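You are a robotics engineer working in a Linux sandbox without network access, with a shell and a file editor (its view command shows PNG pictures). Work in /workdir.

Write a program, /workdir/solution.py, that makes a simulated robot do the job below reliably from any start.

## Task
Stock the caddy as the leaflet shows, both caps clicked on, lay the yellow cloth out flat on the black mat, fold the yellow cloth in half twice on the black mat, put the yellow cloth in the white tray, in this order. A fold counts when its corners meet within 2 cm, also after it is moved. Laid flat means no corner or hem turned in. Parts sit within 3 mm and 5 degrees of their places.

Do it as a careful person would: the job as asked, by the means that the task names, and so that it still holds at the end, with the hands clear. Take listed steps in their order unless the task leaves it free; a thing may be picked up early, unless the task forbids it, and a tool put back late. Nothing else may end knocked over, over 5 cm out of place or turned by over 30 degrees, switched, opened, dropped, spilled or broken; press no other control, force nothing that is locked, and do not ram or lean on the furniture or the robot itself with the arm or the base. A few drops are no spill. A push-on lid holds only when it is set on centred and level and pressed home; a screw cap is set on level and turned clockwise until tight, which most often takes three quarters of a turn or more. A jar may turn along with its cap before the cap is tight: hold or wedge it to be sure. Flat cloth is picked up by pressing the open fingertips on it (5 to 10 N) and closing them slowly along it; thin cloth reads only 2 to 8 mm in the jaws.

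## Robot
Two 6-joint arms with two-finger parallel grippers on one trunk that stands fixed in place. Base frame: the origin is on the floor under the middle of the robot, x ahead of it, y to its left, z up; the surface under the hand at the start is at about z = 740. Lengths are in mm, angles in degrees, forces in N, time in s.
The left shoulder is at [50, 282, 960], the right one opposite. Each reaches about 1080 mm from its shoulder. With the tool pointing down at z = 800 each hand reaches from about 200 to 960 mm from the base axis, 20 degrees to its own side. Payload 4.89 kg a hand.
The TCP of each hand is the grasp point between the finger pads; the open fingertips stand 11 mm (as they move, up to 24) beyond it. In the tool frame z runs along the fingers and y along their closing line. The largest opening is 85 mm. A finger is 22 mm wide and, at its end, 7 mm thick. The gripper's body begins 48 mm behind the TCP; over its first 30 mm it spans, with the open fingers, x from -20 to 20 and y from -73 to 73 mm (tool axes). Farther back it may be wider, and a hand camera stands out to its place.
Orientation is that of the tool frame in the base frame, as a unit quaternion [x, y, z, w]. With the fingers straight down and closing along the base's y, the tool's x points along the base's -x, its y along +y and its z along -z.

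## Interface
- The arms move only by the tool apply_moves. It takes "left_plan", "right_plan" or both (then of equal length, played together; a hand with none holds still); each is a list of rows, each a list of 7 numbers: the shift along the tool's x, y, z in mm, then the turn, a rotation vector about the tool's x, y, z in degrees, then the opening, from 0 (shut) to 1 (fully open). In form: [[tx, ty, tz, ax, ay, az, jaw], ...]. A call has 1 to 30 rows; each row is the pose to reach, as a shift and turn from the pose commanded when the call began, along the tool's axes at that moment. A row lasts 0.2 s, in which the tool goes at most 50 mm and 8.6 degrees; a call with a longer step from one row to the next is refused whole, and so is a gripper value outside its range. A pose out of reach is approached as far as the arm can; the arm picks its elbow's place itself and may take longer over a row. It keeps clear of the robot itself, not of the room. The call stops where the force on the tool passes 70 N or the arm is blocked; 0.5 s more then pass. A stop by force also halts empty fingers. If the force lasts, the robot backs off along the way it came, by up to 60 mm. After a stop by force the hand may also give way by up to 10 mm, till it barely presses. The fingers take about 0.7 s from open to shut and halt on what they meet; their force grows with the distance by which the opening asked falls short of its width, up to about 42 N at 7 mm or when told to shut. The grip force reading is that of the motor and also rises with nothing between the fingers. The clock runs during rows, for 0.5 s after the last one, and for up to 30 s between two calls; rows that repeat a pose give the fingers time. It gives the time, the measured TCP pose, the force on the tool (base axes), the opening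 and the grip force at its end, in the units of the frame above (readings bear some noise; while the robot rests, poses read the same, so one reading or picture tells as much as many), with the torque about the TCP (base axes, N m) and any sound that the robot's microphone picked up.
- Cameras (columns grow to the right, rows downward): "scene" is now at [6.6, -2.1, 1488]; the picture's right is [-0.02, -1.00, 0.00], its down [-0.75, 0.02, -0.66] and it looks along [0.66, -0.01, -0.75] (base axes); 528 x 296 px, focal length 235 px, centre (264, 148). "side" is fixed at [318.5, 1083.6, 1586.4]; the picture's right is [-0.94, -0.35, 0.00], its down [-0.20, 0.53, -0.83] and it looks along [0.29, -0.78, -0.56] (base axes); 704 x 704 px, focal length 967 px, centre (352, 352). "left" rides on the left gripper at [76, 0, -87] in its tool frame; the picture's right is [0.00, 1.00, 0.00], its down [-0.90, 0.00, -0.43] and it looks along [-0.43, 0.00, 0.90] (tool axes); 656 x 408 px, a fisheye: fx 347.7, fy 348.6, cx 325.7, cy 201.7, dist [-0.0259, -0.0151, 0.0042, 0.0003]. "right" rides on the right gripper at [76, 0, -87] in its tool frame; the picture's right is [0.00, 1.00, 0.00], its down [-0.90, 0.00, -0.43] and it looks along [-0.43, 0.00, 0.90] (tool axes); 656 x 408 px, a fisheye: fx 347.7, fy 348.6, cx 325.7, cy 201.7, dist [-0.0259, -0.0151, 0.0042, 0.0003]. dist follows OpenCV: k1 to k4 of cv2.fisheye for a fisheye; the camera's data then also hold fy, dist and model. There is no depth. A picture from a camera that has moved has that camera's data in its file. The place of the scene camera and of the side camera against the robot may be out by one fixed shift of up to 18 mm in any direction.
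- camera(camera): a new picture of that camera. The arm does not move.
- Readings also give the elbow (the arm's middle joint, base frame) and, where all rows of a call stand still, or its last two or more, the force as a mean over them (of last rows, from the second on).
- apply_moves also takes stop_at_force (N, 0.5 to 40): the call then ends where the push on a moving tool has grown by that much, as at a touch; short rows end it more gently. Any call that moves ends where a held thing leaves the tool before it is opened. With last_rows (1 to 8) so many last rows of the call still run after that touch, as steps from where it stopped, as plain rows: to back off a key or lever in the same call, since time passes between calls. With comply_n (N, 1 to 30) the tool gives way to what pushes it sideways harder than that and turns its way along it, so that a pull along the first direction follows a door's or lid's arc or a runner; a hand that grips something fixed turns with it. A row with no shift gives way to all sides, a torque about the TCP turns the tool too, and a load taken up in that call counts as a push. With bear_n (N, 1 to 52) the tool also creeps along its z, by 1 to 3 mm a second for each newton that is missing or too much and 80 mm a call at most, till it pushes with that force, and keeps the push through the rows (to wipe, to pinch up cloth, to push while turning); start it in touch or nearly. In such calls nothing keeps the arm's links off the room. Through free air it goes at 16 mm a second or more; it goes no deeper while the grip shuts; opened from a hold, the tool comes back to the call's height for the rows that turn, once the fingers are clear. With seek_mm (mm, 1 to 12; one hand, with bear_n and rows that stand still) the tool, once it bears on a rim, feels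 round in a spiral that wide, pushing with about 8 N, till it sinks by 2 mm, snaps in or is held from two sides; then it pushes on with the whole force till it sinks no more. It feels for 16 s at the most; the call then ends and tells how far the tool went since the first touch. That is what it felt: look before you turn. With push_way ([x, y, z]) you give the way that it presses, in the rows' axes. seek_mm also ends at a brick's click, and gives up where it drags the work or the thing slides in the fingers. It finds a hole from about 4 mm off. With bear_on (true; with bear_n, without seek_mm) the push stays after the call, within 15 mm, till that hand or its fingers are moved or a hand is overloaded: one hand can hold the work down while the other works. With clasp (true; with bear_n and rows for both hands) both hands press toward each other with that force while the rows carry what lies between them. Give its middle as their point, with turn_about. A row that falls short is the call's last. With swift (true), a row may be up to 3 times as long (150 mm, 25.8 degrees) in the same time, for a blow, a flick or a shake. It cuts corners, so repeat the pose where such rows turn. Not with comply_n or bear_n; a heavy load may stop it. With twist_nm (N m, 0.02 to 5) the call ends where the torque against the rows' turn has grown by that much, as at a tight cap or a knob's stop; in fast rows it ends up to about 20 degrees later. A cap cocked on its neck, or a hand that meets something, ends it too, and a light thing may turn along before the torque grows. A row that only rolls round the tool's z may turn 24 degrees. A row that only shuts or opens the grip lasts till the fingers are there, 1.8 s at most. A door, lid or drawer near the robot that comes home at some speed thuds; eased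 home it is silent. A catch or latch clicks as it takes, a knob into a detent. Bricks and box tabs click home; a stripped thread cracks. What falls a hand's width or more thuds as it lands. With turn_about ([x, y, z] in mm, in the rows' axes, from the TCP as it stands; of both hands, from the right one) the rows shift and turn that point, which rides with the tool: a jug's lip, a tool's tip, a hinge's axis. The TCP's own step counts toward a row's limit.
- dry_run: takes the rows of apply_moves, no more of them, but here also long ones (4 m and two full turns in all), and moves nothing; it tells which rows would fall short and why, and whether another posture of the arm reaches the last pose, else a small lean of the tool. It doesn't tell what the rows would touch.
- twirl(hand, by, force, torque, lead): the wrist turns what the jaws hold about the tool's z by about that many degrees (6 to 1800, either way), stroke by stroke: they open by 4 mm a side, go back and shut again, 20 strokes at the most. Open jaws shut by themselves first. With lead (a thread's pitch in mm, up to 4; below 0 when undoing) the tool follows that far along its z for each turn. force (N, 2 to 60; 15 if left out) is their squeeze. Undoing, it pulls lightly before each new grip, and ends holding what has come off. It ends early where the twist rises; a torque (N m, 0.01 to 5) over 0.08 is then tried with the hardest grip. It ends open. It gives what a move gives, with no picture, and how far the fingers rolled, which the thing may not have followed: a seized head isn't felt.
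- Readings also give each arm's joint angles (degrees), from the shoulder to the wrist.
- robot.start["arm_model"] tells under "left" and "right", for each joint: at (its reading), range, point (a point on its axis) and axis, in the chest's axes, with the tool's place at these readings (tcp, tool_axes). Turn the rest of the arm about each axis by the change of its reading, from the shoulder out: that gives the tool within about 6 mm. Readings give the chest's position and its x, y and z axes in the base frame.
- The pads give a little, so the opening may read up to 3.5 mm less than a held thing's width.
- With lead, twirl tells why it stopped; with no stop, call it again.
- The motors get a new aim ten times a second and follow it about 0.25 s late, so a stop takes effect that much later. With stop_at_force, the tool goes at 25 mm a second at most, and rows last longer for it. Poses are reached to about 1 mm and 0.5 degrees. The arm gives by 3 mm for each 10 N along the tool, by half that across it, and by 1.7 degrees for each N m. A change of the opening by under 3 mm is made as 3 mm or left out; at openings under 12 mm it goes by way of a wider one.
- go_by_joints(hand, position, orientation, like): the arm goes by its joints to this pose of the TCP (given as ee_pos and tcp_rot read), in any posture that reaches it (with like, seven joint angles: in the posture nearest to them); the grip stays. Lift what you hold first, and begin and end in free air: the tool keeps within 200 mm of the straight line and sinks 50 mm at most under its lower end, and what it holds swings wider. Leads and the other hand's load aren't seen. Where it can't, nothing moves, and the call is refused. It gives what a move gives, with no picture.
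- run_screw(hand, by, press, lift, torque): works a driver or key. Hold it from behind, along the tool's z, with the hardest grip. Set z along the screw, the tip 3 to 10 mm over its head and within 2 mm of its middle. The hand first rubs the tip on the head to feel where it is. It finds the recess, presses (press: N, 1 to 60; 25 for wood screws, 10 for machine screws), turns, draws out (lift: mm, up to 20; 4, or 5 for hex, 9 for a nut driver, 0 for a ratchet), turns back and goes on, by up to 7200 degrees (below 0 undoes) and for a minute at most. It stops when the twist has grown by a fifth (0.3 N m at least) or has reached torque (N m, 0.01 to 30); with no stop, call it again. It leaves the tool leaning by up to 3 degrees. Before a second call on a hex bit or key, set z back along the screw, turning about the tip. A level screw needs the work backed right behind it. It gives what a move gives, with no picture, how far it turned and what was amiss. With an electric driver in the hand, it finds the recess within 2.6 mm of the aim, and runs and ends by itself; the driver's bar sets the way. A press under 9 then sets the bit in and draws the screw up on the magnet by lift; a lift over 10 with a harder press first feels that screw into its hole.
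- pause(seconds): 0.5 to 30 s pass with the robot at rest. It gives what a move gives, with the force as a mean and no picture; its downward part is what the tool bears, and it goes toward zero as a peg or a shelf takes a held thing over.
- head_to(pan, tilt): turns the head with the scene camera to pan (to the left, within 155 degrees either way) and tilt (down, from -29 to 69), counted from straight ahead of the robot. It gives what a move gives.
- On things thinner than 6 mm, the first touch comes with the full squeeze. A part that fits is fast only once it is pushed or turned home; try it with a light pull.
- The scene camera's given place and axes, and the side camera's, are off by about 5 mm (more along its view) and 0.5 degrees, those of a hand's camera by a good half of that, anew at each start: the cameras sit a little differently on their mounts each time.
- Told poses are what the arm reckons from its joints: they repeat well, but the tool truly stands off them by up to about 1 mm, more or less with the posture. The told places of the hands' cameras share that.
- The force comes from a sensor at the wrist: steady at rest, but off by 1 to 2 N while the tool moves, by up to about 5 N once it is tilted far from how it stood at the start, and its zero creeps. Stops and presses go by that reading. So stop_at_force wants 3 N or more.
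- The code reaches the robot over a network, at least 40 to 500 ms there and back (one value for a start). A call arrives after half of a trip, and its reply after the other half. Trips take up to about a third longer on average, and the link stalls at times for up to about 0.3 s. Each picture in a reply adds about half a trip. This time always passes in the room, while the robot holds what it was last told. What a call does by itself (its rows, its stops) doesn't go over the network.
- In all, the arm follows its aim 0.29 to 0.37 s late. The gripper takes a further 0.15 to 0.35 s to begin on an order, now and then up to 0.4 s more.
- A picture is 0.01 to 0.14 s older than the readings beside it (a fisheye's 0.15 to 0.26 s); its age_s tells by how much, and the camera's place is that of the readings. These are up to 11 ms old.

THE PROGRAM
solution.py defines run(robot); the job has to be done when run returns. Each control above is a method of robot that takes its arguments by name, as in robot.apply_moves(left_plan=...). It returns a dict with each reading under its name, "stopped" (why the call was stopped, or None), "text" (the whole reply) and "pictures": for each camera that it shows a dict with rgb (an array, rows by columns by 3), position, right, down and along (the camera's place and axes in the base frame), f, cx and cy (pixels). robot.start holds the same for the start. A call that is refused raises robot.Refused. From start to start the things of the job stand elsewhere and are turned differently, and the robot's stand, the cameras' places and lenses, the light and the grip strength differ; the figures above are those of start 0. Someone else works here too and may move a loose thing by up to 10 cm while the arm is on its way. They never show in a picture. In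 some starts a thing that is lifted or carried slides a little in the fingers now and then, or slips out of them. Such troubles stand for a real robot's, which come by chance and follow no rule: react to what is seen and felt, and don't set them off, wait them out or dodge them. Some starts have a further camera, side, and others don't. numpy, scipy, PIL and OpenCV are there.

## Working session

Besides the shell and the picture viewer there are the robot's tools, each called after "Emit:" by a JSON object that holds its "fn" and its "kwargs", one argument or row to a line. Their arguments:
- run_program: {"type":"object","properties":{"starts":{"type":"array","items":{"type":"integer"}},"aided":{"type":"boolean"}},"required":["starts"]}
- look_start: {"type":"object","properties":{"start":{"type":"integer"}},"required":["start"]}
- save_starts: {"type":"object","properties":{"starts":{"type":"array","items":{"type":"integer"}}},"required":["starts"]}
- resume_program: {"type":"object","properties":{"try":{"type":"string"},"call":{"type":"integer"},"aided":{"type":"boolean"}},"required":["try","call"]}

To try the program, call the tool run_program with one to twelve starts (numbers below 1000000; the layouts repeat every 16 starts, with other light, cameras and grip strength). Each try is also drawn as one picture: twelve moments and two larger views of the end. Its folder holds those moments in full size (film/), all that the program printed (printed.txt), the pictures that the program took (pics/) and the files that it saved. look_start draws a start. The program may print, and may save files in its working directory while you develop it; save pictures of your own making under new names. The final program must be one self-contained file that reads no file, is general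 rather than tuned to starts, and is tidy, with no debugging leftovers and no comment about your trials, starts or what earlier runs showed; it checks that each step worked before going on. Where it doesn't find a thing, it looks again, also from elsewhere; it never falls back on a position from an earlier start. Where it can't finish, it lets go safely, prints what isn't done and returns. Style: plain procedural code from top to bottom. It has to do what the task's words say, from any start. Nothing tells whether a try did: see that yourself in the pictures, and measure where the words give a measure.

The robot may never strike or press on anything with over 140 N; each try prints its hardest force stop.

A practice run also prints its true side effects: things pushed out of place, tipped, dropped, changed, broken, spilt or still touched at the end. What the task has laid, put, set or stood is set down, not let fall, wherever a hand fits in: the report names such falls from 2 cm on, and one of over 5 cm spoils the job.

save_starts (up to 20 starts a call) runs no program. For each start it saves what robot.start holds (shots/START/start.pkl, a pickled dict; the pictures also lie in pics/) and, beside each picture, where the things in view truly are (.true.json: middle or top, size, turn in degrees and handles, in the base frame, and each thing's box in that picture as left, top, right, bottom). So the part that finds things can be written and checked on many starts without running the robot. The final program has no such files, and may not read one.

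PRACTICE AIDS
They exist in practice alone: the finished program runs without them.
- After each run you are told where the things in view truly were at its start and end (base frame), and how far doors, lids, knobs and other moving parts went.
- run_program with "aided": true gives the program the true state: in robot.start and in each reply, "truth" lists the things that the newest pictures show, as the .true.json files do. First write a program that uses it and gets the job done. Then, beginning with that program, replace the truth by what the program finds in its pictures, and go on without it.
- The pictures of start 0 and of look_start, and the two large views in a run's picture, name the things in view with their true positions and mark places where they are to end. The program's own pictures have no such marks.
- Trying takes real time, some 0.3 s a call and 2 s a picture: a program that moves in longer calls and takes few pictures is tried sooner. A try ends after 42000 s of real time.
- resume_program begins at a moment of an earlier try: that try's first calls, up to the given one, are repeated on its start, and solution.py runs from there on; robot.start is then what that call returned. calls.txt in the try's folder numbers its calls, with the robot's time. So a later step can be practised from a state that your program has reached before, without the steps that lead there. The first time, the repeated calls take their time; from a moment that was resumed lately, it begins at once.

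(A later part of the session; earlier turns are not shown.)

View /workdir/v/t47.png

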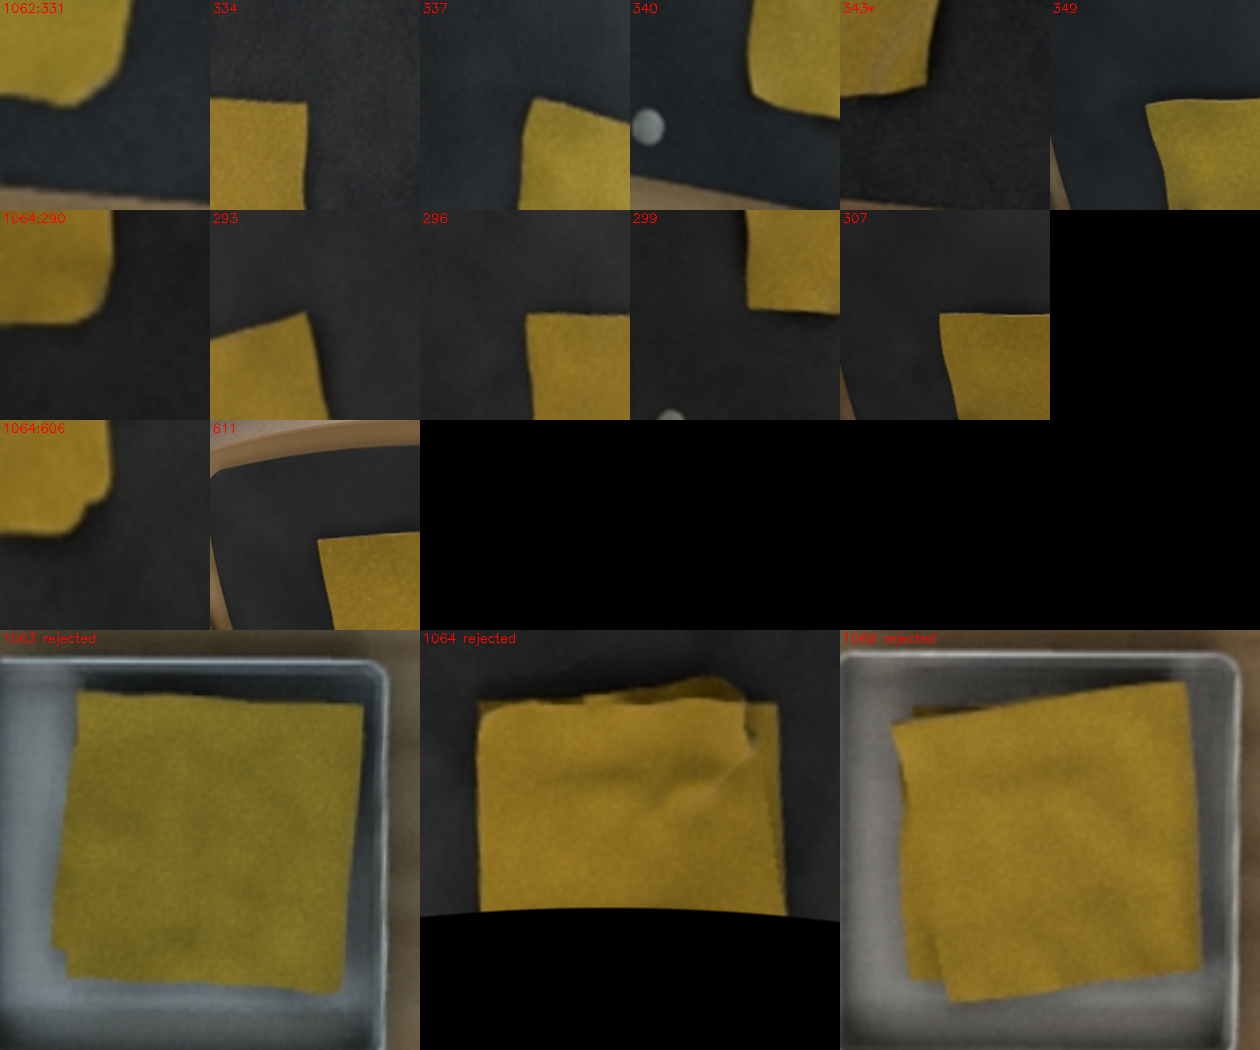

